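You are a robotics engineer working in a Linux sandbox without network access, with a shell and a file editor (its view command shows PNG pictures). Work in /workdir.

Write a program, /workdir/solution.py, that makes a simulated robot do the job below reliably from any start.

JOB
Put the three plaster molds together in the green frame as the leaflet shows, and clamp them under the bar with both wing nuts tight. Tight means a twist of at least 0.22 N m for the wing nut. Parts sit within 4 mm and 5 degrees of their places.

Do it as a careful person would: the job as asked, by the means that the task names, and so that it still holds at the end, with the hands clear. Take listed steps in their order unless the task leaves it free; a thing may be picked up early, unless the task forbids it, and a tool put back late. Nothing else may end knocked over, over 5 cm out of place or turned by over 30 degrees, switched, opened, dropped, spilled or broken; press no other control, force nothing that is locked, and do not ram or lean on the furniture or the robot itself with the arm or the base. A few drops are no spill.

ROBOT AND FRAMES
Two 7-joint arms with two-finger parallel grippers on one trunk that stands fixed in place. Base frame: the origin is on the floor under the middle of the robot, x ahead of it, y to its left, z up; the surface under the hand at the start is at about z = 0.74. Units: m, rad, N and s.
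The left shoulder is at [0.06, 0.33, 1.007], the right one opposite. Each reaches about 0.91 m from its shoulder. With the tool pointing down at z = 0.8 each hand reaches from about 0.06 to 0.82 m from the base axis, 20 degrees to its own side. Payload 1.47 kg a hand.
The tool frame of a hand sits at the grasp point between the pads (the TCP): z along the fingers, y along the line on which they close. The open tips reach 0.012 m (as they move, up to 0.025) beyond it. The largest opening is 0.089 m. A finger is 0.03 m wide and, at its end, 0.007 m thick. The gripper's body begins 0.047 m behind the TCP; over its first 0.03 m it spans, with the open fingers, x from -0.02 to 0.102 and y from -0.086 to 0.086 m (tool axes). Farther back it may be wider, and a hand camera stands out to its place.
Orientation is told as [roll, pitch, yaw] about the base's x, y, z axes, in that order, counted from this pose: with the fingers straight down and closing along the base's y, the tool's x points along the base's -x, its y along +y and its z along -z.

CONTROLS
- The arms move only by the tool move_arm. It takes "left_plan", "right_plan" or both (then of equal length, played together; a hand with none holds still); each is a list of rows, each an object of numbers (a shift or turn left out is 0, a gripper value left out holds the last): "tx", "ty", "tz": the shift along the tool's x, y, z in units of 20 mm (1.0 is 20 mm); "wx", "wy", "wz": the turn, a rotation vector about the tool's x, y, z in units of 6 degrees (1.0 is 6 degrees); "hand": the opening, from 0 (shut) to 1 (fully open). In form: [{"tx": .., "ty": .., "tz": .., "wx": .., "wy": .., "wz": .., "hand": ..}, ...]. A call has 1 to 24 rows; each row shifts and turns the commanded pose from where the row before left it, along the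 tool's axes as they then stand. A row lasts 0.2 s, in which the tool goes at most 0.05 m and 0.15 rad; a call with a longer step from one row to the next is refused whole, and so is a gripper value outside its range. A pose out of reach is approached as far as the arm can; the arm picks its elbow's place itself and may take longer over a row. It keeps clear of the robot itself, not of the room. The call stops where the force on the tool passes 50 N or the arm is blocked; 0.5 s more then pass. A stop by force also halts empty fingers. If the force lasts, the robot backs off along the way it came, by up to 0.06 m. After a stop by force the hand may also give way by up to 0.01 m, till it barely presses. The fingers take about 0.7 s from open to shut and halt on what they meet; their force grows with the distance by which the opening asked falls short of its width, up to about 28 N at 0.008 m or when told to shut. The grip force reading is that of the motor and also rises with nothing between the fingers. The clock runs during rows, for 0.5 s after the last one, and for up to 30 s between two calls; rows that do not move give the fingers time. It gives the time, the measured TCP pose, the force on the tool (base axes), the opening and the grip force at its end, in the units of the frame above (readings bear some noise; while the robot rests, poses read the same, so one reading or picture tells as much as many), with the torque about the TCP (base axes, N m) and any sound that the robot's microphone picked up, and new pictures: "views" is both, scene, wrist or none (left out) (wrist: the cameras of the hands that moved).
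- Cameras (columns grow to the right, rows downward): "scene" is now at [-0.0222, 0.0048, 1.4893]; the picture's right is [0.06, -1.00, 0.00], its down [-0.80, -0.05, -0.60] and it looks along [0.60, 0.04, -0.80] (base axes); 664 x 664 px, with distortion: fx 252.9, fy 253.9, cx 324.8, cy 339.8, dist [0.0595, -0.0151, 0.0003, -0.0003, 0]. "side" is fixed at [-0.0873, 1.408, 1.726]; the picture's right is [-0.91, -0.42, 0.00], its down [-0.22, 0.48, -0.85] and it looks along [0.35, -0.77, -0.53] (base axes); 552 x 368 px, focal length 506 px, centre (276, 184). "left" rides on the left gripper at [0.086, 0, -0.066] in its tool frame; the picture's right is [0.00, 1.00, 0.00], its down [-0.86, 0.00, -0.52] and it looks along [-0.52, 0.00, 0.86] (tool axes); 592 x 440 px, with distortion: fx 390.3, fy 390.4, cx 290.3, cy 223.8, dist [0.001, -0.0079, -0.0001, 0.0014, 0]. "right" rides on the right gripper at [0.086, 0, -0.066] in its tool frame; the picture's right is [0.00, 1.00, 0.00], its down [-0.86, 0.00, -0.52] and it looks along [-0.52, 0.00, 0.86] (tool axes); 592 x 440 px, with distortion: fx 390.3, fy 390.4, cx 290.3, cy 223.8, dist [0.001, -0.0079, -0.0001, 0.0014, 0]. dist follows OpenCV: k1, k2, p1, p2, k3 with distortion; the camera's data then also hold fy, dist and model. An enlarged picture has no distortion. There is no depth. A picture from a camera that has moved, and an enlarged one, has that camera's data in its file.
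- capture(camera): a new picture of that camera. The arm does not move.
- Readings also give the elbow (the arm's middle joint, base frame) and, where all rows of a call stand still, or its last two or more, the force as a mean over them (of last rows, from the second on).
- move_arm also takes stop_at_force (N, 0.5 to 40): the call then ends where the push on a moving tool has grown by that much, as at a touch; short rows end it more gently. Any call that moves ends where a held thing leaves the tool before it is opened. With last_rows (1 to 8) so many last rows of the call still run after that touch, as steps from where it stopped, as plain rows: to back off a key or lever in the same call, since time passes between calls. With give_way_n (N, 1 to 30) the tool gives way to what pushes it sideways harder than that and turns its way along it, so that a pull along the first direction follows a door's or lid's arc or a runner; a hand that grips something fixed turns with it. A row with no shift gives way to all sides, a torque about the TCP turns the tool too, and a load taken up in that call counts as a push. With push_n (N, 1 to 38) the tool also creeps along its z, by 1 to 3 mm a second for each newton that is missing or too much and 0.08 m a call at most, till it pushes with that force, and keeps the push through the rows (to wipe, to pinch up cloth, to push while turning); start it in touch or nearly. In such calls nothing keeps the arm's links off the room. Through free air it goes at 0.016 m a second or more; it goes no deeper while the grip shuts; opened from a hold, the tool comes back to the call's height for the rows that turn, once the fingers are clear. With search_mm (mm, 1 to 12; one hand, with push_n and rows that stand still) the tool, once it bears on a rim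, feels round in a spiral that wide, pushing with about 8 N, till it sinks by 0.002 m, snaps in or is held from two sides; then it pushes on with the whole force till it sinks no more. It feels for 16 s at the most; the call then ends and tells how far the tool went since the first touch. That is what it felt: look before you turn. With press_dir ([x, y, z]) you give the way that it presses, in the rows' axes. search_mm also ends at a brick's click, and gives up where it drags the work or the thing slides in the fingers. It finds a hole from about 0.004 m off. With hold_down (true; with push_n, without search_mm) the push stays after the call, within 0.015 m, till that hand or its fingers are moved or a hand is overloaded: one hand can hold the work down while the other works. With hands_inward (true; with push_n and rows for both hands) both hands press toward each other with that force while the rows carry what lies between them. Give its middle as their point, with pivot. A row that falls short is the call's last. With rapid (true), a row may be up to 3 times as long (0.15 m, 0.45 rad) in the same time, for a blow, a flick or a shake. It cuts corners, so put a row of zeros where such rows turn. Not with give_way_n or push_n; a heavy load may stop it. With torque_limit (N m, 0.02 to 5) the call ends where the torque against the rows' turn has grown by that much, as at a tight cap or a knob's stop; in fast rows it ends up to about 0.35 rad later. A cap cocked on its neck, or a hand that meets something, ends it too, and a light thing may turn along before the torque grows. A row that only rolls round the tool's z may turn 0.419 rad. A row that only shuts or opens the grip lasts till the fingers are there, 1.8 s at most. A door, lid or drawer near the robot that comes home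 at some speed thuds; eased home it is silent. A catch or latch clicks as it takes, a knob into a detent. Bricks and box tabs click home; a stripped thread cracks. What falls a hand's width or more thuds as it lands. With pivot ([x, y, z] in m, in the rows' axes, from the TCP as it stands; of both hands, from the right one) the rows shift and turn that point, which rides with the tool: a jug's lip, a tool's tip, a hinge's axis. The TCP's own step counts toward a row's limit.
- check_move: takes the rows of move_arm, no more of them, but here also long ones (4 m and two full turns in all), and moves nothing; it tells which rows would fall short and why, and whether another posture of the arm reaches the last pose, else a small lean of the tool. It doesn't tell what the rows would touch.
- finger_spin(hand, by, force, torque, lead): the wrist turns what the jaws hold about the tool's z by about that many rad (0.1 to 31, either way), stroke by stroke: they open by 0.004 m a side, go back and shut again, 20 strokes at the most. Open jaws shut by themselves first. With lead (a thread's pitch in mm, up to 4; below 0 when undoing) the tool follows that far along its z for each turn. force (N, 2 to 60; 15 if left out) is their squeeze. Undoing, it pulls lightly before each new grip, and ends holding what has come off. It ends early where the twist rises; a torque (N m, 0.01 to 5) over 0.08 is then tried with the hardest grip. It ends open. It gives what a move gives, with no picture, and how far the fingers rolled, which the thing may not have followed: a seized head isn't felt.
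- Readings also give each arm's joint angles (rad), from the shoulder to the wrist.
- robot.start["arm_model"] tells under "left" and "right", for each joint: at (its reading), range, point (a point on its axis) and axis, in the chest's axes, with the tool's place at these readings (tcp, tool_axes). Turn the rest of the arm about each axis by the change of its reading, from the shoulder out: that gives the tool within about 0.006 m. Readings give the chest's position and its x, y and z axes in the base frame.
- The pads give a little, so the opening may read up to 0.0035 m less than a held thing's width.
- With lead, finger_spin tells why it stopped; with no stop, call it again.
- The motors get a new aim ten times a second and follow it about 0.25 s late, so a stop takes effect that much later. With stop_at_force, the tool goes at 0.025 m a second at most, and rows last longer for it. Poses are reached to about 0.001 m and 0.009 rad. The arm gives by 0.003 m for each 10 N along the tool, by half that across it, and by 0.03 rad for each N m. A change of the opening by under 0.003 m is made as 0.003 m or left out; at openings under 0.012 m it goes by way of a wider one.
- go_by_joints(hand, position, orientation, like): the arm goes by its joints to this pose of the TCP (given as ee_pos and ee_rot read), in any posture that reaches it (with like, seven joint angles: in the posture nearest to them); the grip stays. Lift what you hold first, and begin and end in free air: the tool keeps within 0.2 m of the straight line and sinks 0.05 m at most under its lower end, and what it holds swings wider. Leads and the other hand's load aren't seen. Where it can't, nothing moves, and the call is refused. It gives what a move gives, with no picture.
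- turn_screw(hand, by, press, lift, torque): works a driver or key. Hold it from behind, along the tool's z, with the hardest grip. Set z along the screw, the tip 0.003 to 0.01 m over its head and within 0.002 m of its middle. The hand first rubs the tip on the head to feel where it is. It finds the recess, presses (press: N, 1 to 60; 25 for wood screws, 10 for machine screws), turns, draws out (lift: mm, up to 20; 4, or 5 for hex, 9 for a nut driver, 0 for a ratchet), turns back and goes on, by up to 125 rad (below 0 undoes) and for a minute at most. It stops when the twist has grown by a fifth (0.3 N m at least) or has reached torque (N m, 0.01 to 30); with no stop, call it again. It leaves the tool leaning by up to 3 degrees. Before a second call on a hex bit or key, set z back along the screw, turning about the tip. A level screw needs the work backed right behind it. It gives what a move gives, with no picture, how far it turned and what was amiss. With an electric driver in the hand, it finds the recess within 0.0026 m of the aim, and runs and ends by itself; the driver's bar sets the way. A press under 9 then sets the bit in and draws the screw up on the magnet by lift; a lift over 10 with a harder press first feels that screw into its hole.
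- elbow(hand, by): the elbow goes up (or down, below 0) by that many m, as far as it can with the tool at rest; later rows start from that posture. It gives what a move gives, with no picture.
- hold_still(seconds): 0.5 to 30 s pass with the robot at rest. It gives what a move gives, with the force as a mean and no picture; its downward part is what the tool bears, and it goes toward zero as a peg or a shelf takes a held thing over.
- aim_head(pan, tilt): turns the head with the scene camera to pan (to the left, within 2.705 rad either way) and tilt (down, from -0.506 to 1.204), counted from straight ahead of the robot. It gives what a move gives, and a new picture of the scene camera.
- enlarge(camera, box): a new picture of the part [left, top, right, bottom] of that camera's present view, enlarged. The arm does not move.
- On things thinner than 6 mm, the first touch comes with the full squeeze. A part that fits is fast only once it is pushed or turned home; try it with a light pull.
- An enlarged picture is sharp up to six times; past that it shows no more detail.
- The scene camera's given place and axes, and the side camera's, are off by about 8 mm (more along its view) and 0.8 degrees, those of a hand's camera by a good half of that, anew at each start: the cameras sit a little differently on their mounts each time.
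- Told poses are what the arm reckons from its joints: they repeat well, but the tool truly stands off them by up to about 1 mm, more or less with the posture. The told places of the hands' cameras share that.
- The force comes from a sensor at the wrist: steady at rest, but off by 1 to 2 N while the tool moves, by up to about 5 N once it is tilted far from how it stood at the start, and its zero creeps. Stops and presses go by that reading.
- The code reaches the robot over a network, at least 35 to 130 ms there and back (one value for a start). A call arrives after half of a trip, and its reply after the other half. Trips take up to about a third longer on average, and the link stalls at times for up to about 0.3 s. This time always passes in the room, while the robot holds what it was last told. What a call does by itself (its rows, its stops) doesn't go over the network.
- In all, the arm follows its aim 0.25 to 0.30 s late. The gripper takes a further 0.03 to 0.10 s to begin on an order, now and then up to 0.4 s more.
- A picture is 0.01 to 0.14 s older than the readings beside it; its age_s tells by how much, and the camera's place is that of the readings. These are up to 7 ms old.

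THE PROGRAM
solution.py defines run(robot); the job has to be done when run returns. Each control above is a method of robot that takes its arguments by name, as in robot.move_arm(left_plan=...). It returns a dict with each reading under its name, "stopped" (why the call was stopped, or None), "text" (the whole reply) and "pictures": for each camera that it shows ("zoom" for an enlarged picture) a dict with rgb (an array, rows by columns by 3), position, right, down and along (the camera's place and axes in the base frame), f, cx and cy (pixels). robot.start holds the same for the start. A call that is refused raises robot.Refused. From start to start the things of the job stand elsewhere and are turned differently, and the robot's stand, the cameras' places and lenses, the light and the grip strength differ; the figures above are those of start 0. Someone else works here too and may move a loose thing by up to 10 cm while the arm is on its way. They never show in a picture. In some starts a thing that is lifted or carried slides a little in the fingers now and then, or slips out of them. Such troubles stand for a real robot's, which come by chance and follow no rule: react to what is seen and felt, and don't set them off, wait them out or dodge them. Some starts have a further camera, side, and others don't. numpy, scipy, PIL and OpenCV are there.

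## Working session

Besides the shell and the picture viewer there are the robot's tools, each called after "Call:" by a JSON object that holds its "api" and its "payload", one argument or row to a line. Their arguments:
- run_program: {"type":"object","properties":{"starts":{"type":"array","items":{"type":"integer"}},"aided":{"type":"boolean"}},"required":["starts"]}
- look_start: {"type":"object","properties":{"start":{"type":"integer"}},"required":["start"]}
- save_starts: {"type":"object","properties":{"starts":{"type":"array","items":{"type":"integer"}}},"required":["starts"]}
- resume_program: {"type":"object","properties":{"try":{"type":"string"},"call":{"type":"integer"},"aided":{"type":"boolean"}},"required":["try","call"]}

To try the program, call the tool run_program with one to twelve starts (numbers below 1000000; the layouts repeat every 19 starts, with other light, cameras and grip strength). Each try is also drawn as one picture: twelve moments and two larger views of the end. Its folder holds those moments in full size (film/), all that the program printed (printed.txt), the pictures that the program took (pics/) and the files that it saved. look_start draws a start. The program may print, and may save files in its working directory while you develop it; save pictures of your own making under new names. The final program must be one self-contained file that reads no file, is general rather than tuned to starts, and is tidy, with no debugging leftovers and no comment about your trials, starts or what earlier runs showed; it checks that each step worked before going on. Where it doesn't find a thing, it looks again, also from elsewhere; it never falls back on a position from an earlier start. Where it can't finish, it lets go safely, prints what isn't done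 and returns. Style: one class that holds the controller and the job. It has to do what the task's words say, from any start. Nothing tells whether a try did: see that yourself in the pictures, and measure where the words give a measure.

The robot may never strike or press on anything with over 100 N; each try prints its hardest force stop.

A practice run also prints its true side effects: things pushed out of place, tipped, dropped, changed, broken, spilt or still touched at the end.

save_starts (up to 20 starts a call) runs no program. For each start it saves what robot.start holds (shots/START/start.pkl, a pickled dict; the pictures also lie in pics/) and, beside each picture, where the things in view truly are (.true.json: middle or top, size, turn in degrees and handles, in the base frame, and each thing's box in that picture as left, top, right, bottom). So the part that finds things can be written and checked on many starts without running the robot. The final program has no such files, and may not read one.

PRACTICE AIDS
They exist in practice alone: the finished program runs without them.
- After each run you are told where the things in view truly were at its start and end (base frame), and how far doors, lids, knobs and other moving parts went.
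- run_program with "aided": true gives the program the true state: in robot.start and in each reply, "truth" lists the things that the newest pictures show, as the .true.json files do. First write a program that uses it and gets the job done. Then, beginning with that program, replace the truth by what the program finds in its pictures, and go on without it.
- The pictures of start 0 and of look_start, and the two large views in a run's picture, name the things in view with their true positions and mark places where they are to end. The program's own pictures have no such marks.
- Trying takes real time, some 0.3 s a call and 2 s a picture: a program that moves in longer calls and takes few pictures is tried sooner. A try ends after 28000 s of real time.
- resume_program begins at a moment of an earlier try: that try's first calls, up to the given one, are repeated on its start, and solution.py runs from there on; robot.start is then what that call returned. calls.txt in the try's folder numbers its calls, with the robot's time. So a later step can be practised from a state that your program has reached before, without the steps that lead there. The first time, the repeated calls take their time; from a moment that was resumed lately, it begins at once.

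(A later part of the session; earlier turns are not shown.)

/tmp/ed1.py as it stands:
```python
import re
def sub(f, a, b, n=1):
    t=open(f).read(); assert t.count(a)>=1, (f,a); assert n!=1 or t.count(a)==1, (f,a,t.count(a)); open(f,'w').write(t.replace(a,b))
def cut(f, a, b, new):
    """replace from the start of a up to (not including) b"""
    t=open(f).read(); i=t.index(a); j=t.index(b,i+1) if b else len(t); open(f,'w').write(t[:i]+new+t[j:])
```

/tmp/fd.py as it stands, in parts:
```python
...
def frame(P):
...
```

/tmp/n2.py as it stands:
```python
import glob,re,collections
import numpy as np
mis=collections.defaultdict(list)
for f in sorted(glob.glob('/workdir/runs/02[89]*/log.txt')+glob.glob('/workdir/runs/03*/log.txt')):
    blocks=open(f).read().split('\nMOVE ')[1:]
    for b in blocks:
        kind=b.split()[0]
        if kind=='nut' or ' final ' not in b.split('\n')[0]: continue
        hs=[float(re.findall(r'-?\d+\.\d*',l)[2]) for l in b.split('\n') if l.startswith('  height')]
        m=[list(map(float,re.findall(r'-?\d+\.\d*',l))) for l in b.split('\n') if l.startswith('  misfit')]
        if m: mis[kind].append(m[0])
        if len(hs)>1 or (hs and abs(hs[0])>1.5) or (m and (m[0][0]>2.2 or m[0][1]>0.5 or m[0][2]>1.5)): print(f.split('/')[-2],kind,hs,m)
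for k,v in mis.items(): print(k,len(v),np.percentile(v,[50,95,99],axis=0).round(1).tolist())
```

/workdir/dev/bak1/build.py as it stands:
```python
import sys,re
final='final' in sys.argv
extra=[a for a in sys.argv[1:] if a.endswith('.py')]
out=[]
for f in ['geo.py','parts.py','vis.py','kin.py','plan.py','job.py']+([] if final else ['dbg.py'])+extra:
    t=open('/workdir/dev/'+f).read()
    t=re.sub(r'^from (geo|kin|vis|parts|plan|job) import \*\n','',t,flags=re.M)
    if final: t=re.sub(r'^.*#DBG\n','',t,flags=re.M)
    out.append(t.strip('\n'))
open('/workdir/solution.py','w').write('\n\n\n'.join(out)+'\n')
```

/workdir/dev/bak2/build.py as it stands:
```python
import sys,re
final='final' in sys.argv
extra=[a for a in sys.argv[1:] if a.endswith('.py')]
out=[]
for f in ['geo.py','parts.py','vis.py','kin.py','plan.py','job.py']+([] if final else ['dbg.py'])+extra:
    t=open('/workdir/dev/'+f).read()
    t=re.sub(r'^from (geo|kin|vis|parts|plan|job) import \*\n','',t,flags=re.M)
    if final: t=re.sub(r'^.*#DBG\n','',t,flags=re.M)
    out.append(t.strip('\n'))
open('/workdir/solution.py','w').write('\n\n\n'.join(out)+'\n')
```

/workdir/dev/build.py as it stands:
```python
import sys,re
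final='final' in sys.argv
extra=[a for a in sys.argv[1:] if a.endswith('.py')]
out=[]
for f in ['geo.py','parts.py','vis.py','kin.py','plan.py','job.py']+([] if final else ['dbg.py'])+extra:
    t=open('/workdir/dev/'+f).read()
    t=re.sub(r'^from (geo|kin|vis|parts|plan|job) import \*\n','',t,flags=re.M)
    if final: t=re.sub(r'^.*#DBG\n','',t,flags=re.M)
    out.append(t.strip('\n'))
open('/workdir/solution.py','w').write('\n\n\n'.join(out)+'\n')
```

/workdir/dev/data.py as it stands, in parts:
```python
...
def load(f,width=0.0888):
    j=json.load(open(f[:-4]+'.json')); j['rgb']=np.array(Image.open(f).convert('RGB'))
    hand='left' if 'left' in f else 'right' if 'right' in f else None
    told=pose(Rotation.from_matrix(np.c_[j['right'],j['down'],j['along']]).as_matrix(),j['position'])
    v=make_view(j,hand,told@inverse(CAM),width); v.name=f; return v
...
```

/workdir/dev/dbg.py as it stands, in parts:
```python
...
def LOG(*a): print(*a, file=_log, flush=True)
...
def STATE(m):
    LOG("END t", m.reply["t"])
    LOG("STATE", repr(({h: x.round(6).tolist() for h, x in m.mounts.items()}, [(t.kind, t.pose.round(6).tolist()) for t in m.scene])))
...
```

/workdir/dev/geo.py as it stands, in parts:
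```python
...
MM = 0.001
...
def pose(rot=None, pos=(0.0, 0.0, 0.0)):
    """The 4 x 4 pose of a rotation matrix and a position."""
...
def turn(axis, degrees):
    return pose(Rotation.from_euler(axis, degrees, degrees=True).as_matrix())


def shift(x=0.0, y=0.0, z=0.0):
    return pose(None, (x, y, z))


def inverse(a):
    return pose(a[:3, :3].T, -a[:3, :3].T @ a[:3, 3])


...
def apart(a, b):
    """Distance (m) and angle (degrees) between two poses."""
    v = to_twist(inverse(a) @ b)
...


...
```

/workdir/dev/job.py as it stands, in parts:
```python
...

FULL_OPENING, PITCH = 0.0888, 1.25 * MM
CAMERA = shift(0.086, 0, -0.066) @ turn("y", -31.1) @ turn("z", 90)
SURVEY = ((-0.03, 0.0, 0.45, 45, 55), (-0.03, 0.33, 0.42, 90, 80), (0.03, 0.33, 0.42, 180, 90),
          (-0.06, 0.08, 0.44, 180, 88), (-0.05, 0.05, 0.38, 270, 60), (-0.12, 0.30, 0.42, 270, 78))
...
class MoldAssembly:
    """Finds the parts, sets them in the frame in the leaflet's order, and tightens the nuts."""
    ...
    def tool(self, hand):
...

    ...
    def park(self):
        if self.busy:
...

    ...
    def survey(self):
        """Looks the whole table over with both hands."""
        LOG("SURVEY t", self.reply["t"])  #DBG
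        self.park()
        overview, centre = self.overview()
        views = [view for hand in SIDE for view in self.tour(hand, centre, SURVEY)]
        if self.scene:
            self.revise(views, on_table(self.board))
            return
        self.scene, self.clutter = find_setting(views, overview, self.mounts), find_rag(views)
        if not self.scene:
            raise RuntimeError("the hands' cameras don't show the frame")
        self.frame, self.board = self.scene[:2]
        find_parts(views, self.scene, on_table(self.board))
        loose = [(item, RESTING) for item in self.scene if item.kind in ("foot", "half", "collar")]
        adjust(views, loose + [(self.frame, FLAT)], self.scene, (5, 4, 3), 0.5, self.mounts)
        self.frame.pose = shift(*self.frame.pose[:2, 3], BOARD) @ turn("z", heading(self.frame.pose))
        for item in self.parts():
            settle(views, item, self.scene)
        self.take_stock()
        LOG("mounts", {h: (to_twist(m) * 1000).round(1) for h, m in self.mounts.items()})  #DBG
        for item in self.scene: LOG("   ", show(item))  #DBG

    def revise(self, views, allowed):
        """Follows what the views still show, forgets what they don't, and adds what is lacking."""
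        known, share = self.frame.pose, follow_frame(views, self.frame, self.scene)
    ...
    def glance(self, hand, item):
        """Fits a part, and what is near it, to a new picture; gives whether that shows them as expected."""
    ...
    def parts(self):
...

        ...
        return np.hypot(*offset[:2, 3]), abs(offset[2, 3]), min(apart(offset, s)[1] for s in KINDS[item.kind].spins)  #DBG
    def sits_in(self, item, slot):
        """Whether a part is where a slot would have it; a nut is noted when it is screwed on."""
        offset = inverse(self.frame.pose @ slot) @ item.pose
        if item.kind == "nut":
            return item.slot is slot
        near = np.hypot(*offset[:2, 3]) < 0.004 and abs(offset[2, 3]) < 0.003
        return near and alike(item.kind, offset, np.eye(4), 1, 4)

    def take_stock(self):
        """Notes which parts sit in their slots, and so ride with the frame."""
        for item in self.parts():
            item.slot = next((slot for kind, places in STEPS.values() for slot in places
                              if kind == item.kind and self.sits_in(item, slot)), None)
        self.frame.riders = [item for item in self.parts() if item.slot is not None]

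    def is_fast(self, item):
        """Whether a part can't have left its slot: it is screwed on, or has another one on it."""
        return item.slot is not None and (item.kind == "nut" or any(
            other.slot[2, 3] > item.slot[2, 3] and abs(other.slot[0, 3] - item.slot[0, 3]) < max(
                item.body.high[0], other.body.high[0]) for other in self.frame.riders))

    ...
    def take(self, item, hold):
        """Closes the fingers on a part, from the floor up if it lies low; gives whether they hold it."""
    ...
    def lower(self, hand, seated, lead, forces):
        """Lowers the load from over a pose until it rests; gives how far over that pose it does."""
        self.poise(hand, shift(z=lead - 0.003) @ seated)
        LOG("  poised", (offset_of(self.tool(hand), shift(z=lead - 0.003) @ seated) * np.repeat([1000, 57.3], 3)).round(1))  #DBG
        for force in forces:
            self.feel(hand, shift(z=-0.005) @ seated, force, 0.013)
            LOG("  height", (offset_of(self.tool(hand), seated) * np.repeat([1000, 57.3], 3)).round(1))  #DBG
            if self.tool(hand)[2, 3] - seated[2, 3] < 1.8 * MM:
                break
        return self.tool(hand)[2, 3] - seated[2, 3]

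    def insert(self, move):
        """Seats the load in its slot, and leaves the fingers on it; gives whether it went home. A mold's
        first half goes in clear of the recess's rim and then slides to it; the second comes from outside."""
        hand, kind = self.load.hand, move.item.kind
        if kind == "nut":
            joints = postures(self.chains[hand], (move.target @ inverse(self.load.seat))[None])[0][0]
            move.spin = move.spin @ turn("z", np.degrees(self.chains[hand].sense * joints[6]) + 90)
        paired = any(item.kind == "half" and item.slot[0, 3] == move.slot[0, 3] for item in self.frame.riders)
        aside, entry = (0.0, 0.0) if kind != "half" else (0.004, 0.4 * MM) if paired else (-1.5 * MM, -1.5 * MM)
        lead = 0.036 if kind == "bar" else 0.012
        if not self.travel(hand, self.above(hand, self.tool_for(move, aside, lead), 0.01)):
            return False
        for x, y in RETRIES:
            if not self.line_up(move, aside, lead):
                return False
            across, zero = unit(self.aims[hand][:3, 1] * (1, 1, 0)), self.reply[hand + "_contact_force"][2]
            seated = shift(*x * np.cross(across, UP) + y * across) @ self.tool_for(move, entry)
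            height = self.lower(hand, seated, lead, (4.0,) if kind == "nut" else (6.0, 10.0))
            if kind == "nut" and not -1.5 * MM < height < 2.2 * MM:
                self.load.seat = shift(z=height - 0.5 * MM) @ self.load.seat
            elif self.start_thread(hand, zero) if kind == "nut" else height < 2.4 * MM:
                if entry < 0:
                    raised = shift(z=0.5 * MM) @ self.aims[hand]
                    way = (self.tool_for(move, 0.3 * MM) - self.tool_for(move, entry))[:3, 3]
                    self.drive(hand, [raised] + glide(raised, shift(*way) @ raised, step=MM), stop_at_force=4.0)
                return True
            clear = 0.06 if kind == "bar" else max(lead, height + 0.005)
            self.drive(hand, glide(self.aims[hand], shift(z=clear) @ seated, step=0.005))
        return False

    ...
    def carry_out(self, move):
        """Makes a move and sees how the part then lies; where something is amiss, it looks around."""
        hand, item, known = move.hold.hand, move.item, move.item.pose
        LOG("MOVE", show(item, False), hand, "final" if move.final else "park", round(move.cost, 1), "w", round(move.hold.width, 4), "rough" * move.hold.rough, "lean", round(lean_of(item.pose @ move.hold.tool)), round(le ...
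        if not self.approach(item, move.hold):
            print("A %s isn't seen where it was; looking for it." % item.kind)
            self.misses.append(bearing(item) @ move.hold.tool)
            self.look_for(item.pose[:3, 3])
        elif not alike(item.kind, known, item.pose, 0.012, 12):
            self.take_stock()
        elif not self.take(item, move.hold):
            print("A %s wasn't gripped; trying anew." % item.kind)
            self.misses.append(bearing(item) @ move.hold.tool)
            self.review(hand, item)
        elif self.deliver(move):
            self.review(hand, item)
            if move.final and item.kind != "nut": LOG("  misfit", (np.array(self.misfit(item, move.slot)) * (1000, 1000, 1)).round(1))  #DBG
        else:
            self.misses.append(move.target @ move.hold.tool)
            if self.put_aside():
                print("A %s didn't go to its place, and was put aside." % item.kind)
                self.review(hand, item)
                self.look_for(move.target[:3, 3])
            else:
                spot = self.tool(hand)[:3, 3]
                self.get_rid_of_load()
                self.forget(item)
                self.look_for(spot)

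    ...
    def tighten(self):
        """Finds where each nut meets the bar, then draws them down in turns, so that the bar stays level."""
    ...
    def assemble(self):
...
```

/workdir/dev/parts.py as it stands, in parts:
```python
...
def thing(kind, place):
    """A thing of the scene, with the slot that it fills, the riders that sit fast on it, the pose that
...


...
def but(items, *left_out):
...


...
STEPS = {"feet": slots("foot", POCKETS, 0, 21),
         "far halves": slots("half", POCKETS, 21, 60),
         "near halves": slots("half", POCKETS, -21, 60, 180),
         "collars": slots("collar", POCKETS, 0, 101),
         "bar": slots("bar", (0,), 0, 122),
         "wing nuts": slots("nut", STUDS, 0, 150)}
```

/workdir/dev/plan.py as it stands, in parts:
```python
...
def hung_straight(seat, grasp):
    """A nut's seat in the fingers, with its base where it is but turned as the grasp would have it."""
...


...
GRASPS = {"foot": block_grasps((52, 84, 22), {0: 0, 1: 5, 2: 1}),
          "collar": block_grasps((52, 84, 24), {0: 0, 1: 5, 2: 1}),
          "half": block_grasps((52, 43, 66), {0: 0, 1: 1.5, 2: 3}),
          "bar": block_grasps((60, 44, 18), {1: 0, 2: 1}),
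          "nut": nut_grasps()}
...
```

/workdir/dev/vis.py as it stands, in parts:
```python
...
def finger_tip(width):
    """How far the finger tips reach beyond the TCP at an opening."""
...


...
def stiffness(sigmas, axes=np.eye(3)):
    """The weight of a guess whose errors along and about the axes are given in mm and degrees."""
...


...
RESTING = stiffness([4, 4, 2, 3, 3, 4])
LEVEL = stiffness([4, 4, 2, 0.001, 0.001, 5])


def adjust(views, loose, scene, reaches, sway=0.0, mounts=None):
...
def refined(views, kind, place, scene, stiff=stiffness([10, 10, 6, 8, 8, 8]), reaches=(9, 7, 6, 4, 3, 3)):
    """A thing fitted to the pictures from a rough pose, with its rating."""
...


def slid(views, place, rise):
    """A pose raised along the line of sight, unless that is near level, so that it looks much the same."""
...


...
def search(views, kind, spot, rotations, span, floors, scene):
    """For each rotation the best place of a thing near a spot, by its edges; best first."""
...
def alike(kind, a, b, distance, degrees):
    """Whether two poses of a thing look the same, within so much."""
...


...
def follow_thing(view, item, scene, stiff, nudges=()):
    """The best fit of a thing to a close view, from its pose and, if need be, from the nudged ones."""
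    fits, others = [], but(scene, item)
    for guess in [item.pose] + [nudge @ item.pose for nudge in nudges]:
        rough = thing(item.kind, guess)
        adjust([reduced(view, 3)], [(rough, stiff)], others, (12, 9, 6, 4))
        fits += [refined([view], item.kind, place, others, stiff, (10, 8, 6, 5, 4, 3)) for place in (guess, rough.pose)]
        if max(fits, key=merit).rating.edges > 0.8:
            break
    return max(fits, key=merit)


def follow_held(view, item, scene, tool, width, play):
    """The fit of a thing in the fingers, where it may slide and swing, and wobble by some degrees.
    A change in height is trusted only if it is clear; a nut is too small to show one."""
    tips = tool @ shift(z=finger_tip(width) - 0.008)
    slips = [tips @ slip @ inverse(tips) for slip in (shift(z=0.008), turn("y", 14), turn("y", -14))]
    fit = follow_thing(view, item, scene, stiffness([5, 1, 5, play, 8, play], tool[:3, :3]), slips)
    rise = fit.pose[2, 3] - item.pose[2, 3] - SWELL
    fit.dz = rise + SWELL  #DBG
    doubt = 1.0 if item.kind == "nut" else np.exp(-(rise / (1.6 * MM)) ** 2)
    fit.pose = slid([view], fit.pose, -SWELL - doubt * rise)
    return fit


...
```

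View /tmp/m2.png

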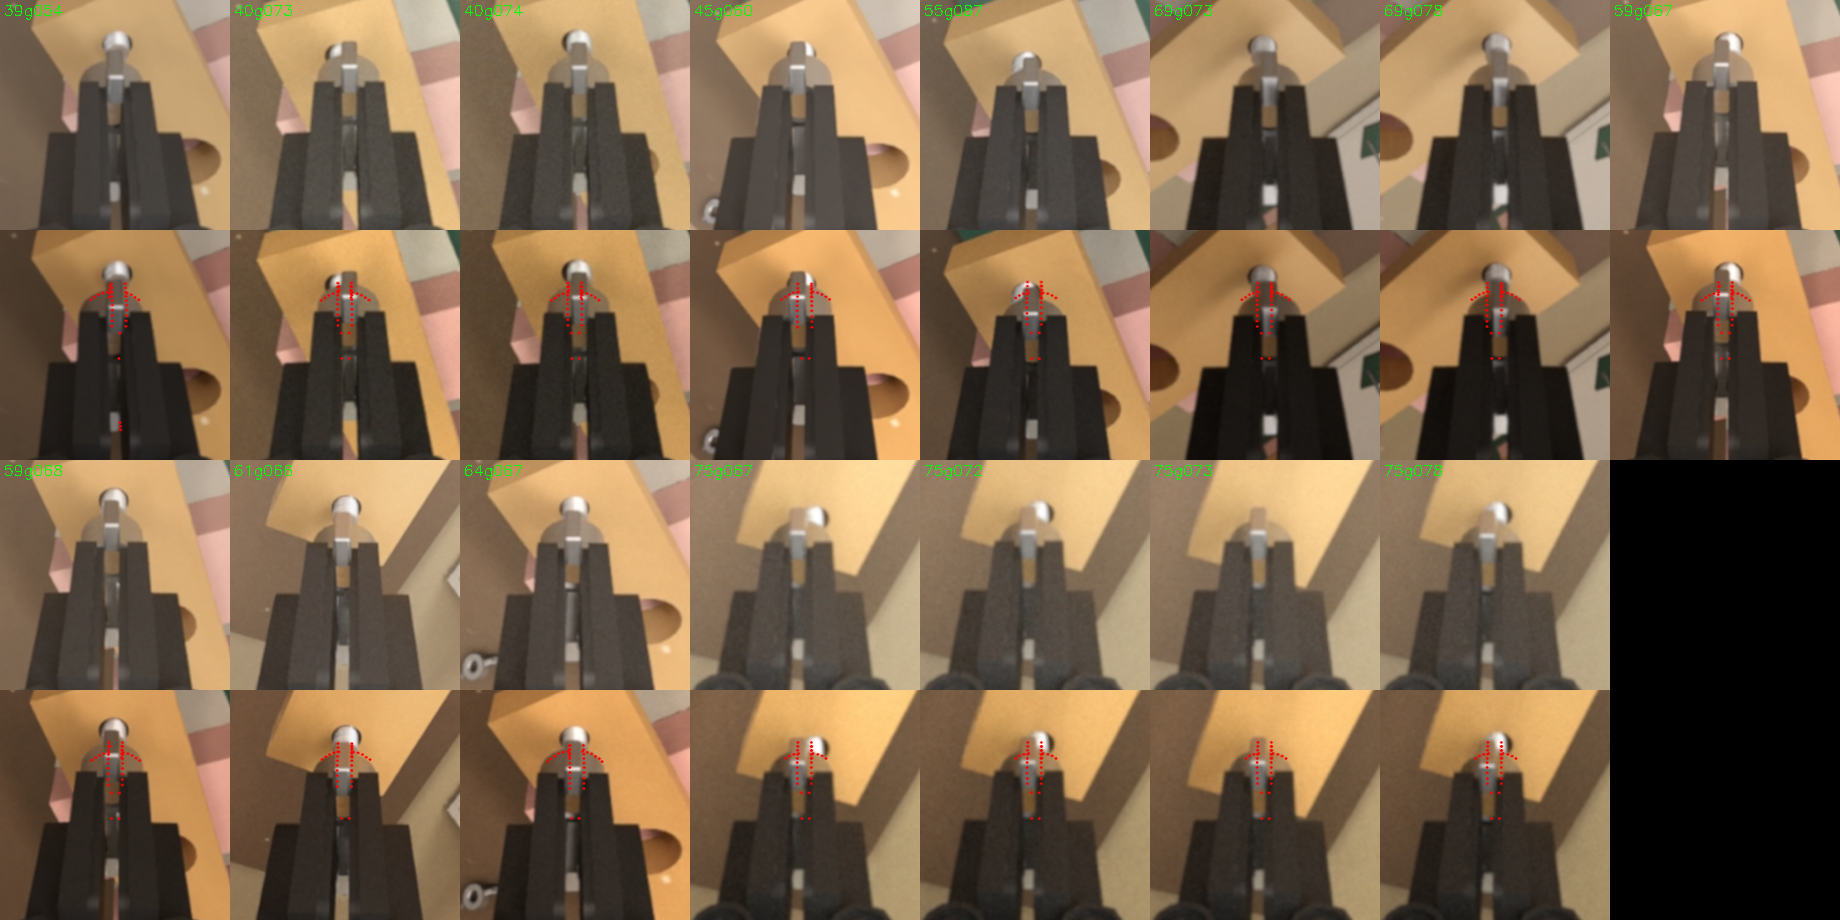

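```bash
cd /workdir/dev; cat > /tmp/h3.py <<'EOF'
import sys,glob,re,pickle
sys.path.insert(0,'/workdir/dev')
from data import *
from plan import *
out=pickle.load(open('/tmp/heldviews.pkl','rb'))
res={}
for run,g,l,a,v,th,k in out:
    sc=[thing(kk,p) for kk,p in th]; it=sc[k]; tool=v.fingers[0].pose
    nominal=tool@inverse(GRASPS['nut'][0].tool)
    others=but(sc,it); line=''
    for name,sig,reach in (('A',[5,1,5,.5,8,.5],(10,8,6,5,4,3)),('B',[3,1,2,.5,4,.5],(7,6,5,4,3)),('C',[3,1,1,.5,2,.5],(10,8,6,5,4,3))):
        f=refined([v],'nut',nominal,others,stiffness(sig,tool[:3,:3]),reach)
        p=slid([v],f.pose,nominal[2,3]-f.pose[2,3])
        seat=hung_straight(inverse(tool)@p,GRASPS['nut'][0].tool)
        d=(seat-inverse(GRASPS['nut'][0].tool))[:3,3]*1000; ang=apart(f.pose,nominal)[1]
        res.setdefault(name,[]).append((f.rating.edges,d[0],d[1],ang))
        line+=' | %s e%.2f x%.1f y%.1f a%.1f'%(name,f.rating.edges,d[0],d[1],ang)
    if min(r[-1][0] for r in res.values())<0.68 or max(abs(r[-1][1]) for r in res.values())>3 or a: print(run[-2:],g,line)
for n,r in res.items():
    r=np.array(r); print(n,'e',np.percentile(r[:,0],[0,5,50]).round(2),'x',np.percentile(r[:,1],[0,5,50,95,100]).round(1),'y',np.percentile(r[:,2],[0,50,100]).round(1),'a',np.percentile(r[:,3],[50,95,100]).round(1))
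EOF
./py /tmp/h3.py; cat > /tmp/h4.py <<'EOF'
import glob,re,collections
c=collections.Counter()
for run in sorted(glob.glob('/workdir/runs/02[89]*')+glob.glob('/workdir/runs/03*')):
    for b in open(run+'/log.txt').read().split('\nMOVE ')[1:]:
        L=b.split('\n')
        if not (L[0].startswith('nut') and ' final ' in L[0]): continue
        hs=[float(re.findall(r'-?\d+\.\d*',l)[2]) for l in L if l.startswith('  height')]
        c[len(hs)]+=1
        if len(hs)>1 or (hs and abs(hs[0])>1.2): print(run[-11:],hs,b.count('  pull'))
print(c)
EOF
./py /tmp/h4.py
```

```text
39 g048  | A e0.59 x0.2 y-1.0 a0.3 | B e0.73 x0.4 y-0.8 a0.2 | C e0.65 x0.3 y-1.2 a0.3
40 g074  | A e0.85 x2.6 y1.1 a1.4 | B e0.65 x1.0 y0.7 a0.5 | C e0.80 x2.4 y0.9 a0.1
45 g060  | A e0.85 x2.6 y-1.7 a1.8 | B e0.61 x-0.3 y0.8 a0.3 | C e0.86 x2.4 y-1.7 a0.6
45 g061  | A e0.91 x4.0 y-1.2 a0.6 | B e0.71 x-0.7 y-1.1 a0.5 | C e0.90 x3.7 y-1.2 a0.6
55 g086  | A e0.94 x-2.0 y-1.4 a0.5 | B e0.54 x-0.2 y-0.6 a0.1 | C e0.92 x-1.6 y-1.3 a0.2
55 g087  | A e0.87 x-1.7 y-1.1 a2.3 | B e0.60 x-0.9 y-0.2 a0.1 | C e0.86 x-1.3 y-1.1 a0.3
86 g062  | A e0.62 x-0.6 y0.1 a0.2 | B e0.87 x2.0 y0.0 a0.7 | C e0.62 x-0.7 y0.1 a0.0
69 g073  | A e0.76 x-0.6 y1.3 a0.2 | B e0.65 x-0.3 y0.8 a0.1 | C e0.76 x-0.4 y1.3 a0.2
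69 g078  | A e0.78 x-0.4 y1.4 a0.5 | B e0.48 x0.4 y-0.5 a0.2 | C e0.80 x-0.4 y1.4 a0.2
69 g092  | A e0.87 x-1.1 y0.9 a2.0 | B e0.42 x-0.4 y-0.2 a0.2 | C e0.89 x-1.2 y0.9 a0.3
72 g061  | A e0.86 x1.6 y1.3 a0.5 | B e0.66 x1.0 y0.8 a0.4 | C e0.87 x1.3 y1.3 a0.2
72 g068  | A e0.90 x-2.1 y1.2 a0.6 | B e0.43 x-0.7 y-0.0 a0.0 | C e0.89 x-1.7 y1.2 a0.1
57 g051  | A e0.86 x-1.4 y1.1 a0.5 | B e0.35 x-0.1 y-0.3 a0.1 | C e0.85 x-1.2 y1.1 a0.4
59 g067  | A e0.90 x3.6 y-0.8 a2.3 | B e0.84 x-0.2 y-0.8 a0.2 | C e0.88 x3.4 y-0.8 a0.1
59 g068  | A e0.90 x3.3 y-0.8 a2.1 | B e0.85 x-0.4 y-0.7 a0.2 | C e0.89 x3.3 y-0.8 a0.2
61 g059  | A e0.86 x-1.0 y-1.6 a2.0 | B e0.57 x-0.7 y-0.9 a0.2 | C e0.87 x-0.6 y-1.6 a0.6
62 g063  | A e0.81 x1.4 y1.2 a2.1 | B e0.61 x1.1 y0.6 a0.4 | C e0.81 x1.6 y1.2 a0.2
64 g067  | A e0.73 x1.2 y-0.7 a0.5 | B e0.75 x0.9 y-0.7 a0.3 | C e0.74 x0.8 y-0.7 a0.2
66 g055  | A e0.79 x0.1 y-1.2 a2.3 | B e0.44 x-0.5 y0.1 a0.5 | C e0.82 x0.4 y-1.2 a0.2
68 g060  | A e0.86 x-1.9 y0.9 a0.5 | B e0.47 x-0.6 y-0.1 a0.2 | C e0.85 x-1.7 y0.9 a0.4
73 g066  | A e0.88 x-2.0 y-0.8 a0.5 | B e0.29 x-0.7 y0.4 a0.0 | C e0.86 x-1.8 y-0.8 a0.2
75 g067  | A e0.58 x-2.8 y1.1 a1.5 | B e0.39 x0.6 y-0.1 a0.0 | C e0.56 x-2.3 y1.1 a0.4
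75 g072  | A e0.56 x1.4 y-1.3 a0.1 | B e0.37 x0.5 y-0.2 a0.0 | C e0.54 x1.3 y-1.2 a0.1
75 g073  | A e0.65 x0.8 y-1.6 a0.8 | B e0.53 x0.8 y-1.2 a0.3 | C e0.68 x0.9 y-1.6 a0.4
75 g078  | A e0.48 x1.3 y-1.4 a1.0 | B e0.63 x0.6 y0.6 a0.3 | C e0.55 x1.5 y-1.6 a0.2
75 g083  | A e0.68 x1.4 y-1.9 a5.3 | B e0.55 x-0.9 y0.0 a0.1 | C e0.62 x1.4 y-1.7 a0.1
76 g053  | A e0.90 x-2.5 y0.8 a1.0 | B e0.62 x0.4 y0.2 a0.4 | C e0.89 x-2.3 y0.9 a0.1
A e [0.48 0.63 0.86] x [-2.8 -2.2 -0.3  2.6  4. ] y [-1.9 -0.1  1.4] a [0.7 2.3 5.3]
B e [0.29 0.42 0.82] x [-2.  -1.1 -0.2  1.6  2.1] y [-1.2 -0.1  0.9] a [0.2 0.6 0.7]
C e [0.54 0.63 0.87] x [-2.3 -1.9 -0.2  2.4  3.7] y [-1.7 -0.1  1.4] a [0.2 0.4 0.6]
028_start40 [4.0, -0.1] 3
028_start45 [3.1, 0.7] 3
029_start55 [1.7] 4
029_start86 [3.5, -0.1] 4
031_start58 [1.3] 3
031_start59 [6.8] 0
Counter({1: 70, 0: 12, 2: 3})
```

```bash
cd /workdir/dev; cat > /tmp/e.py <<'EOF'
exec(open('/tmp/ed1.py').read())
sub('vis.py', '''    """The fit of a thing in the fingers, where it may slide and swing, and wobble by some degrees.
    A change in height is trusted only if it is clear; a nut is too small to show one."""
    tips = tool @ shift(z=finger_tip(width) - 0.008)
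    slips = [tips @ slip @ inverse(tips) for slip in (shift(z=0.008), turn("y", 14), turn("y", -14))]
    fit = follow_thing(view, item, scene, stiffness([5, 1, 5, play, 8, play], tool[:3, :3]), slips)
''', '''    """The fit of a thing in the fingers, where it may slide and swing, and wobble by some degrees. Shut
    fingers hide too much of a nut for a wide search. A change in height is trusted only if it is clear;
    a nut is too small to show one."""
    if width < 0.006:
        fit = refined([view], item.kind, item.pose, but(scene, item),
                      stiffness([3, 1, 1, play, 4, play], tool[:3, :3]), CLOSE_REACHES)
    else:
        tips = tool @ shift(z=finger_tip(width) - 0.008)
        slips = [tips @ slip @ inverse(tips) for slip in (shift(z=0.008), turn("y", 14), turn("y", -14))]
        fit = follow_thing(view, item, scene, stiffness([5, 1, 5, play, 8, play], tool[:3, :3]), slips)
''')
sub('vis.py', '''others, stiff, (10, 8, 6, 5, 4, 3)) for place in (guess, rough.pose)]''', '''others, stiff, CLOSE_REACHES) for place in (guess, rough.pose)]''')
sub('vis.py', '''LEVEL = stiffness([4, 4, 2, 0.001, 0.001, 5])
''', '''LEVEL = stiffness([4, 4, 2, 0.001, 0.001, 5])
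CLOSE_REACHES = (10, 8, 6, 5, 4, 3)
''')
cut('job.py', '''    def sits_in(self, item, slot):''', '''    def is_fast(self, item):''', '''    def sits_in(self, item, slot):
        """Whether a part is where a slot would have it, level and down; a nut is noted when it is screwed on."""
        if item.kind == "nut":
            return item.slot is slot
        offset = inverse(self.frame.pose @ slot) @ item.pose
        down = abs(offset[2, 3]) < 1.5 * MM and offset[2, 2] > np.cos(np.radians(2))
        return down and alike(item.kind, offset, np.eye(4), 0.004, 4)

    def take_stock(self):
        """Notes which parts sit in their slots, and so ride with the frame."""
        for item in self.parts():
            item.slot = next((slot for kind, places in STEPS.values() for slot in places
                              if kind == item.kind and self.sits_in(item, slot)), None)
        self.frame.riders = [item for item in self.parts() if item.slot is not None]

''')
sub('job.py', '''        elif not alike(item.kind, known, item.pose, 0.012, 12):
            self.take_stock()
        elif not self.take(item, move.hold):
''', '''            return
        self.take_stock()
        if item.slot is not None or not alike(item.kind, known, item.pose, 0.012, 12):
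            return
        if not self.take(item, move.hold):
''')
sub('job.py', '''if kind == "nut" else height < 2.4 * MM:''', '''if kind == "nut" else height < HOME:''')
sub('job.py', '''            if self.tool(hand)[2, 3] - seated[2, 3] < 1.8 * MM:''', '''            if self.tool(hand)[2, 3] - seated[2, 3] < HOME:''')
sub('job.py', '''FULL_OPENING, PITCH = 0.0888, 1.25 * MM
''', '''FULL_OPENING, PITCH = 0.0888, 1.25 * MM
HOME = 1.8 * MM  # a part that stops higher than this over its place rests on a rim
''')
EOF
./py /tmp/e.py; python build.py; grep -n "def sits_in" -B6 -A22 job.py; grep -n "def carry_out" -A36 job.py
```

```text
285-        self.scene = but(self.scene, item)
286-        self.frame.riders = but(self.frame.riders, item)
287-
288-    def misfit(self, item, slot):  #DBG
289-        offset = inverse(self.frame.pose @ slot) @ item.pose  #DBG
290-        return np.hypot(*offset[:2, 3]), abs(offset[2, 3]), min(apart(offset, s)[1] for s in KINDS[item.kind].spins)  #DBG
291:    def sits_in(self, item, slot):
292-        """Whether a part is where a slot would have it, level and down; a nut is noted when it is screwed on."""
293-        if item.kind == "nut":
294-            return item.slot is slot
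295-        offset = inverse(self.frame.pose @ slot) @ item.pose
296-        down = abs(offset[2, 3]) < 1.5 * MM and offset[2, 2] > np.cos(np.radians(2))
297-        return down and alike(item.kind, offset, np.eye(4), 0.004, 4)
298-
299-    def take_stock(self):
300-        """Notes which parts sit in their slots, and so ride with the frame."""
301-        for item in self.parts():
302-            item.slot = next((slot for kind, places in STEPS.values() for slot in places
303-                              if kind == item.kind and self.sits_in(item, slot)), None)
304-        self.frame.riders = [item for item in self.parts() if item.slot is not None]
305-
306-    def is_fast(self, item):
307-        """Whether a part can't have left its slot: it is screwed on, or has another one on it."""
308-        return item.slot is not None and (item.kind == "nut" or any(
309-            other.slot[2, 3] > item.slot[2, 3] and abs(other.slot[0, 3] - item.slot[0, 3]) < max(
310-                item.body.high[0], other.body.high[0]) for other in self.frame.riders))
311-
312-    def open_slots(self):
313-        """The leaflet's steps that aren't done, each with its kind and its empty slots."""
551:    def carry_out(self, move):
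552-        """Makes a move and sees how the part then lies; where something is amiss, it looks around."""
553-        hand, item, known = move.hold.hand, move.item, move.item.pose
554-        LOG("MOVE", show(item, False), hand, "final" if move.final else "park", round(move.cost, 1), "w", round(move.hold.width, 4), "rough" * move.hold.rough, "lean", round(lean_of(item.pose @ move.hold.tool)), round(lean_of(move.target @ move.hold.tool)), "to", move.target[:3, 3].round(3), "t", self.reply["t"])  #DBG
555-        if not self.approach(item, move.hold):
556-            print("A %s isn't seen where it was; looking for it." % item.kind)
557-            self.misses.append(bearing(item) @ move.hold.tool)
558-            self.look_for(item.pose[:3, 3])
559-            return
560-        self.take_stock()
561-        if item.slot is not None or not alike(item.kind, known, item.pose, 0.012, 12):
562-            return
563-        if not self.take(item, move.hold):
564-            print("A %s wasn't gripped; trying anew." % item.kind)
565-            self.misses.append(bearing(item) @ move.hold.tool)
566-            self.review(hand, item)
567-        elif self.deliver(move):
568-            self.review(hand, item)
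569-            if move.final and item.kind != "nut": LOG("  misfit", (np.array(self.misfit(item, move.slot)) * (1000, 1000, 1)).round(1))  #DBG
570-        else:
571-            self.misses.append(move.target @ move.hold.tool)
572-            if self.put_aside():
573-                print("A %s didn't go to its place, and was put aside." % item.kind)
574-                self.review(hand, item)
575-                self.look_for(move.target[:3, 3])
576-            else:
577-                spot = self.tool(hand)[:3, 3]
578-                self.get_rid_of_load()
579-                self.forget(item)
580-                self.look_for(spot)
581-
582-    def get_rid_of_load(self):
583-        """Lowers what may still be in the fingers until it rests, and lets it go."""
584-        hand, kind = self.load.hand, self.load.item.kind
585-        if self.is_holding(hand, self.load.width):
586-            print("A %s is left where the hand stands." % kind)
587-            self.feel(hand, shift(z=TABLE - self.aims[hand][2, 3]) @ self.aims[hand], 4.0)
```

```bash
cd /workdir/dev; cat > /tmp/e.py <<'EOF'
exec(open('/tmp/ed1.py').read())
sub('job.py', '''            return
        self.take_stock()
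        if item.slot is not None or not alike(item.kind, known, item.pose, 0.012, 12):
            return
        if not self.take(item, move.hold):
''', '''        elif self.take_stock() or not alike(item.kind, known, item.pose, 0.012, 12):
            print("Things lie otherwise than was thought; planning anew.")
        elif not self.take(item, move.hold):
''')
sub('job.py', '''        """Notes which parts sit in their slots, and so ride with the frame."""
        for item''', '''        """Notes which parts sit in their slots, and so ride with the frame; gives whether that has changed."""
        before = self.frame.riders
        for item''')
sub('job.py', '''        self.frame.riders = [item for item in self.parts() if item.slot is not None]
''', '''        self.frame.riders = [item for item in self.parts() if item.slot is not None]
        return bool(but(before, *self.frame.riders) or but(self.frame.riders, *before))
''')
EOF
./py /tmp/e.py; python build.py; grep -n "MOVE bar" ../runs/032_start62/log.txt | cut -c1-150; awk '$2>=549 && $2<=553' ../runs/032_start62/calls.txt;  awk '$2>=597 && $2<=603' ../runs/032_start62/calls.txt; grep -n "^STUDY" -B3 ../runs/032_start62/log.txt | head -5 | cut -c1-120
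```

```text
223:MOVE bar [440.7, 51.3, 761.0] yaw -90.1 tilt 0.0 left final 0.8 w 0.044  lean 0 0 to [0.559 0.051 0.874] t 551.2
244 549.0 s move_arm
245 551.2 s move_arm
246 551.3 s capture
266 602.0 s move_arm
236-  glance  bar [561.5, 51.8, 876.4] yaw -90.3 tilt 3.5 e0.98 c0.82 l0.78 moved [-0.5  1.1  0.6  0.3 -3.   0. ] dz -0.
237-  saved g043
238-  misfit [1.  2.4 3.5]
239:STUDY 3 nut [351.8, 40.9, 759.2] yaw 94.1 tilt 119.0 -> nut [351.7, 40.4, 760.1] yaw 94.0 tilt 119.2 0.83 t 614.7
```

Call:
{"api": "run_program", "payload": {
  "starts": [62,64,75]
}}

```text
start 62: the program ran to its end; ended at 1407 s after 682 calls; force stops 0; side effects: none; picture: runs/033_start62/film.png
truly, at the start (base frame, m): mold foot middle [0.7, 0.406, 0.758], turned -63.0 degrees; mold half middle [0.599, 0.29, 0.785], turned -90.0 degrees; mold half middle [0.601, -0.19, 0.785], turned 90.0 degrees; mold collar middle [0.603, -0.312, 0.764], turned 27.0 degrees; mold foot middle [0.532, 0.374, 0.763], turned 100.0 degrees; mold half middle [0.499, 0.29, 0.785], turned -90.0 degrees; mold half middle [0.537, -0.165, 0.785], turned 88.0 degrees; mold collar middle [0.427, -0.375, 0.759], turned -19.0 degrees; mold foot middle [0.37, 0.446, 0.762], turned 115.0 degrees; mold half middle [0.414, 0.309, 0.785], turned -5.0 degrees; mold half middle [0.346, -0.198, 0.785], turned -80.0 degrees; mold collar middle [0.385, -0.285, 0.764], turned -90.0 degrees; clamp bar middle [0.44, 0.05, 0.761], turned -90.0 degrees; wing nut middle [0.368, -0.055, 0.759], turned 68.0 degrees; wing nut middle [0.351, 0.04, 0.759], turned 94.0 degrees; mold board middle [0.5, 0.05, 0.746], turned -90.0 degrees
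truly, at the end (base frame, m): mold foot middle [0.561, -0.038, 0.773], turned -90.0 degrees; mold half middle [0.582, 0.139, 0.812], turned -90.0 degrees; mold half middle [0.542, -0.038, 0.812], turned 90.0 degrees; mold collar middle [0.561, -0.038, 0.852], turned 90.0 degrees; mold foot middle [0.561, 0.051, 0.773], turned 90.0 degrees; mold half middle [0.581, 0.051, 0.812], turned -90.0 degrees; mold half middle [0.542, 0.138, 0.812], turned 90.0 degrees; mold collar middle [0.562, 0.138, 0.852], turned 90.0 degrees; mold foot middle [0.561, 0.138, 0.773], turned 90.0 degrees; mold half middle [0.542, 0.051, 0.812], turned 90.0 degrees; mold half middle [0.581, -0.038, 0.812], turned -90.0 degrees; mold collar middle [0.562, 0.051, 0.852], turned -90.0 degrees; clamp bar middle [0.561, 0.051, 0.873], turned -90.0 degrees; wing nut middle [0.56, -0.1, 0.894], turned -134.0 degrees; wing nut middle [0.561, 0.2, 0.894], turned -142.0 degrees
The molds are together and clamped.

start 64: the program ran to its end; ended at 1437 s after 700 calls; force stops 0; side effects: none; picture: runs/033_start64/film.png
truly, at the start (base frame, m): mold foot middle [0.595, 0.277, 0.763], turned 22.0 degrees; mold half middle [0.549, 0.19, 0.785], turned -90.0 degrees; mold half middle [0.605, -0.283, 0.785], turned 16.0 degrees; mold collar middle [0.601, -0.426, 0.762], turned 166.0 degrees; mold foot middle [0.45, 0.285, 0.763], turned -90.0 degrees; mold half middle [0.449, 0.19, 0.785], turned -90.0 degrees; mold half middle [0.476, -0.296, 0.785], turned 52.0 degrees; mold collar middle [0.49, -0.457, 0.759], turned -88.0 degrees; mold foot middle [0.352, 0.35, 0.761], turned 173.0 degrees; mold half middle [0.311, 0.236, 0.785], turned -132.0 degrees; mold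 half middle [0.345, -0.269, 0.785], turned 12.0 degrees; mold collar middle [0.335, -0.385, 0.764], turned -90.0 degrees; clamp bar middle [0.39, -0.05, 0.761], turned -90.0 degrees; wing nut middle [0.327, -0.096, 0.759], turned 4.0 degrees; wing nut middle [0.335, -0.171, 0.759], turned 116.0 degrees; mold frame middle [0.51, -0.05, 0.821], turned -90.0 degrees
truly, at the end (base frame, m): mold foot middle [0.509, -0.05, 0.773], turned -90.0 degrees; mold half middle [0.529, 0.039, 0.812], turned -90.0 degrees; mold half middle [0.529, -0.137, 0.812], turned -90.0 degrees; mold collar middle [0.51, -0.137, 0.852], turned -90.0 degrees; mold foot middle [0.51, 0.038, 0.773], turned -90.0 degrees; mold half middle [0.49, -0.05, 0.812], turned 91.0 degrees; mold half middle [0.53, -0.05, 0.812], turned -90.0 degrees; mold collar middle [0.509, -0.05, 0.852], turned -90.0 degrees; mold foot middle [0.509, -0.137, 0.773], turned -90.0 degrees; mold half middle [0.49, 0.039, 0.812], turned 90.0 degrees; mold half middle [0.49, -0.137, 0.812], turned 90.0 degrees; mold collar middle [0.509, 0.038, 0.852], turned 90.0 degrees; clamp bar middle [0.509, -0.05, 0.873], turned -90.0 degrees; wing nut middle [0.508, -0.199, 0.894], turned 25.0 degrees; wing nut middle [0.509, 0.101, 0.894], turned 35.0 degrees
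Things lie otherwise than was thought; planning anew.
A nut wasn't gripped; trying anew.
The molds are together and clamped.

start 75: the program ran to its end; ended at 1457 s after 677 calls; force stops 0; side effects: none; picture: runs/033_start75/film.png
truly, at the start (base frame, m): mold foot middle [0.679, 0.332, 0.76], turned -89.0 degrees; mold half middle [0.697, 0.26, 0.773], turned -6.0 degrees; mold half middle [0.717, -0.264, 0.773], turned 102.0 degrees; mold collar middle [0.391, -0.433, 0.752], turned 91.0 degrees; mold foot middle [0.5, 0.335, 0.763], turned -90.0 degrees; mold half middle [0.472, 0.246, 0.785], turned -89.0 degrees; mold half middle [0.369, -0.19, 0.785], turned 120.0 degrees; mold collar middle [0.403, -0.288, 0.764], turned 91.0 degrees; mold foot middle [0.362, 0.366, 0.763], turned 0.0 degrees; mold half middle [0.351, 0.248, 0.785], turned -176.0 degrees; mold half middle [0.366, -0.106, 0.785], turned 61.0 degrees; mold collar middle [0.632, -0.302, 0.764], turned -166.0 degrees; clamp bar middle [0.44, 0.0, 0.761], turned -90.0 degrees; wing nut middle [0.361, 0.133, 0.759], turned -10.0 degrees; wing nut middle [0.348, 0.037, 0.759], turned -23.0 degrees; mold board middle [0.5, 0.0, 0.746], turned -90.0 degrees
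truly, at the end (base frame, m): mold foot middle [0.559, 0.088, 0.773], turned -90.0 degrees; mold half middle [0.54, 0.088, 0.812], turned 90.0 degrees; mold half middle [0.578, -0.087, 0.812], turned -90.0 degrees; mold collar middle [0.559, 0.088, 0.852], turned -90.0 degrees; mold foot middle [0.559, 0.0, 0.773], turned -90.0 degrees; mold half middle [0.579, 0.088, 0.812], turned -90.0 degrees; mold half middle [0.539, -0.088, 0.812], turned 90.0 degrees; mold collar middle [0.56, 0.001, 0.852], turned 90.0 degrees; mold foot middle [0.558, -0.088, 0.773], turned 90.0 degrees; mold half middle [0.54, 0.0, 0.812], turned 90.0 degrees; mold half middle [0.579, 0.001, 0.812], turned -90.0 degrees; mold collar middle [0.559, -0.088, 0.852], turned 90.0 degrees; clamp bar middle [0.558, 0.0, 0.873], turned -90.0 degrees; wing nut middle [0.559, 0.151, 0.894], turned -151.0 degrees; wing nut middle [0.558, -0.149, 0.894], turned 46.0 degrees
A foot wasn't gripped; trying anew.
The molds are together and clamped.
```

```bash
cd /workdir/dev; sed -i 's#/workdir/runs/02\[89\]\*/log.txt.)+glob.glob(./workdir/runs/03\*/log.txt#/workdir/runs/%s*/log.txt'"'"'%__import__("sys").argv[1])+glob.glob('"'"'/nothing#' /tmp/n2.py; ./py /tmp/n2.py 033; grep "^MOVE collar\|misfit" ../runs/033_start62/log.txt | tail -9 | cut -c1-140;  for s in 64; do awk '/^MOVE/{if(b!="" && b!~/glance held/ && b!~/left the tool/)print b; b=""} /^MOVE/,0{b=b"\n"$0}' ../runs/033_start$s/log.txt | grep -v "^$\|revise" | cut -c1-170; done
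```

```text
033_start64 foot [4.7, 4.6, -0.1] [[0.3, 0.0, 0.0]]
foot 9 [[0.5, 0.0, 0.0], [0.8, 0.0, 0.3], [0.8, 0.0, 0.4]]
half 18 [[0.6, 0.0, 0.2], [1.4, 0.0, 0.5], [1.6, 0.0, 0.6]]
collar 9 [[1.3, 0.0, 0.2], [1.8, 0.0, 0.3], [2.0, 0.0, 0.3]]
bar 3 [[0.6, 0.0, 0.1], [0.8, 0.0, 0.3], [0.8, 0.0, 0.3]]
  misfit [0.4 0.  0.2]
  misfit [0.4 0.  0.1]
MOVE collar [603.4, -310.7, 764.0] yaw 26.3 tilt 0.0 right final 0.6 w 0.052  lean 0 0 to [ 0.562 -0.039  0.853] t 444.6
  misfit [1.3 0.  0. ]
MOVE collar [386.5, -285.0, 764.0] yaw 89.9 tilt 0.0 right final 1.3 w 0.052  lean 0 0 to [0.561 0.051 0.853] t 484.4
  misfit [1.6 0.  0.3]
MOVE collar [426.9, -374.2, 758.7] yaw 160.6 tilt 8.1 right final 1.9 w 0.052  lean 8 15 to [0.561 0.139 0.853] t 516.1
  misfit [0.1 0.  0.2]
  misfit [0.6 0.  0.3]
MOVE nut [355.1, -167.4, 760.0] yaw -78.8 tilt 102.4 left park 7.1 w 0.046  lean 7 66 to [0.52  0.19  0.767] t 706.7
  frame 0.66 0.66 frame [509.9, -49.1, 752.0] yaw -89.8 tilt 0.0
  glance  nut [355.1, -167.5, 759.9] yaw -81.2 tilt 97.3 e0.67 c0.71 l0.26 moved [ -0.   -0.2  -0.1 -11.8   2.9  -2.9] dz -1.5
  saved g050
MOVE nut [346.3, -40.4, 764.0] yaw 109.2 tilt 0.0 right final 0.6 w 0.0033  lean 0 0 to [ 0.509 -0.199  0.902] t 962.4
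  elbow left 0.023 0.002 [ 21. -53. -25. 127. -20. 103.   0.] [-13. -45. -10. 128.  -7.  97. -20.] [-0.13  0.42  1.22] [0.0005 0.    ] 1.4 None
  glance  nut [346.3, -41.4, 764.0] yaw 108.4 tilt 0.0 e0.77 c0.83 l0.26 moved [-0.  -1.   0.   0.  -0.  -0.8] dz -0.1
  saved g065
  depths [-14.5, -14.5, -14.5]
  width 0.0 0.0033 [-0.1 -0.6 -0.2]
  glance  nut [333.2, -46.0, 764.0] yaw 105.8 tilt 0.0 e0.06 c0.00 l0.23 moved [-13.1  -4.6  -0.   -0.    0.   -2.7] dz 0.0
  saved g066
LOOK FOR [ 0.346 -0.041  0.764] [] t 995.5
  elbow right 0.021 0.004 [ 12. -39.  44. 149.   5.  43.  50.] [ 33. -31.  24. 148. -17.  45.  67.] [-0.1  -0.33  1.26] [0.0001 0.    ] 1.2 None
  frame 0.66 0.66 frame [509.7, -49.5, 752.0] yaw -89.8 tilt 0.0
  forget nut [333.5, -44.9, 764.0] yaw 104.1 tilt 0.0 R0.71/0.90/1.26
  found nut [369.4, -119.9, 764.0] yaw 113.3 tilt 0.0 R0.79/0.77/0.63
```

Call:
{"api": "resume_program", "payload": {
  "try": "032_start62",
  "call": 243
}}

```text
start 62: the program ran to its end; ended at 666 s after 40 calls; force stops 0; side effects: none; picture: runs/034_start62/film.png
truly, at the start (base frame, m): mold foot middle [0.7, 0.406, 0.758], turned -63.0 degrees; mold half middle [0.599, 0.29, 0.785], turned -90.0 degrees; mold half middle [0.601, -0.19, 0.785], turned 90.0 degrees; mold collar middle [0.603, -0.312, 0.764], turned 27.0 degrees; mold foot middle [0.532, 0.374, 0.763], turned 100.0 degrees; mold half middle [0.499, 0.29, 0.785], turned -90.0 degrees; mold half middle [0.537, -0.165, 0.785], turned 88.0 degrees; mold collar middle [0.427, -0.375, 0.759], turned -19.0 degrees; mold foot middle [0.37, 0.446, 0.762], turned 115.0 degrees; mold half middle [0.414, 0.309, 0.785], turned -5.0 degrees; mold half middle [0.346, -0.198, 0.785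], turned -80.0 degrees; mold collar middle [0.385, -0.285, 0.764], turned -90.0 degrees; clamp bar middle [0.44, 0.05, 0.761], turned -90.0 degrees; wing nut middle [0.368, -0.055, 0.759], turned 68.0 degrees; wing nut middle [0.351, 0.04, 0.759], turned 94.0 degrees; mold board middle [0.5, 0.05, 0.746], turned -90.0 degrees
truly, at the end (base frame, m): mold foot middle [0.561, -0.038, 0.773], turned -90.0 degrees; mold half middle [0.581, 0.138, 0.812], turned -90.0 degrees; mold half middle [0.541, 0.05, 0.812], turned 90.0 degrees; mold collar middle [0.561, -0.038, 0.853], turned 90.0 degrees; mold foot middle [0.561, 0.05, 0.773], turned 90.0 degrees; mold half middle [0.581, 0.05, 0.812], turned -90.0 degrees; mold half middle [0.541, -0.038, 0.812], turned 90.0 degrees; mold collar middle [0.558, 0.139, 0.855], turned 90.0 degrees; mold foot middle [0.561, 0.138, 0.773], turned 90.0 degrees; mold half middle [0.541, 0.138, 0.812], turned 90.0 degrees; mold half middle [0.581, -0.038, 0.812], turned -90.0 degrees; mold collar middle [0.561, 0.05, 0.853], turned -90.0 degrees; clamp bar middle [0.44, 0.05, 0.761], turned -90.0 degrees; wing nut middle [0.368, -0.055, 0.759], turned 68.0 degrees; wing nut middle [0.351, 0.04, 0.759], turned 94.0 degrees
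Stopped, as no way was found to go on with the feet. Not done: feet, far halves, near halves, collars, bar, wing nuts, tightening.
```

```bash
cd /workdir/dev; cat > mkwarm.py <<'EOF'
"""mkwarm.py RUN gNNN hand: writes warm_test.py, which restores the program's beliefs at that glance."""
import sys,pickle
run,g,hand=sys.argv[1:4]
mounts=eval([l for l in open(run+'/log.txt') if l.startswith('STATE')][0][6:])[0]
th=[(k,p.round(6).tolist()) for k,p in pickle.load(open(f'{run}/{g}.pkl','rb'))[3]]
open('warm_test.py','w').write(f'''
def run(robot):
    m = MoldAssembly(robot)
    m.mounts = {{h: np.array(x) for h, x in {mounts!r}.items()}}
    m.scene = [thing(k, np.array(p)) for k, p in {th!r}]
    m.frame, m.board = m.scene[:2]
    m.busy, m.seen = {hand!r}, len(m.scene)
    m.take_stock()
    try:
        m.assemble()
        m.tighten()
    except Exception:
        import traceback; LOG(traceback.format_exc()); print("failed")
    m.park()
    STATE(m)
''')
EOF
./py mkwarm.py /workdir/runs/032_start62 g040 right; python build.py warm_test.py; sed -n 238,246p ../runs/032_start62/calls.txt
```

```text
238 539.0 s move_arm
239 540.0 s move_arm
240 540.9 s move_arm
241 543.4 s move_arm
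242 545.5 s move_arm
243 547.2 s move_arm
244 549.0 s move_arm
245 551.2 s move_arm
246 551.3 s capture
```

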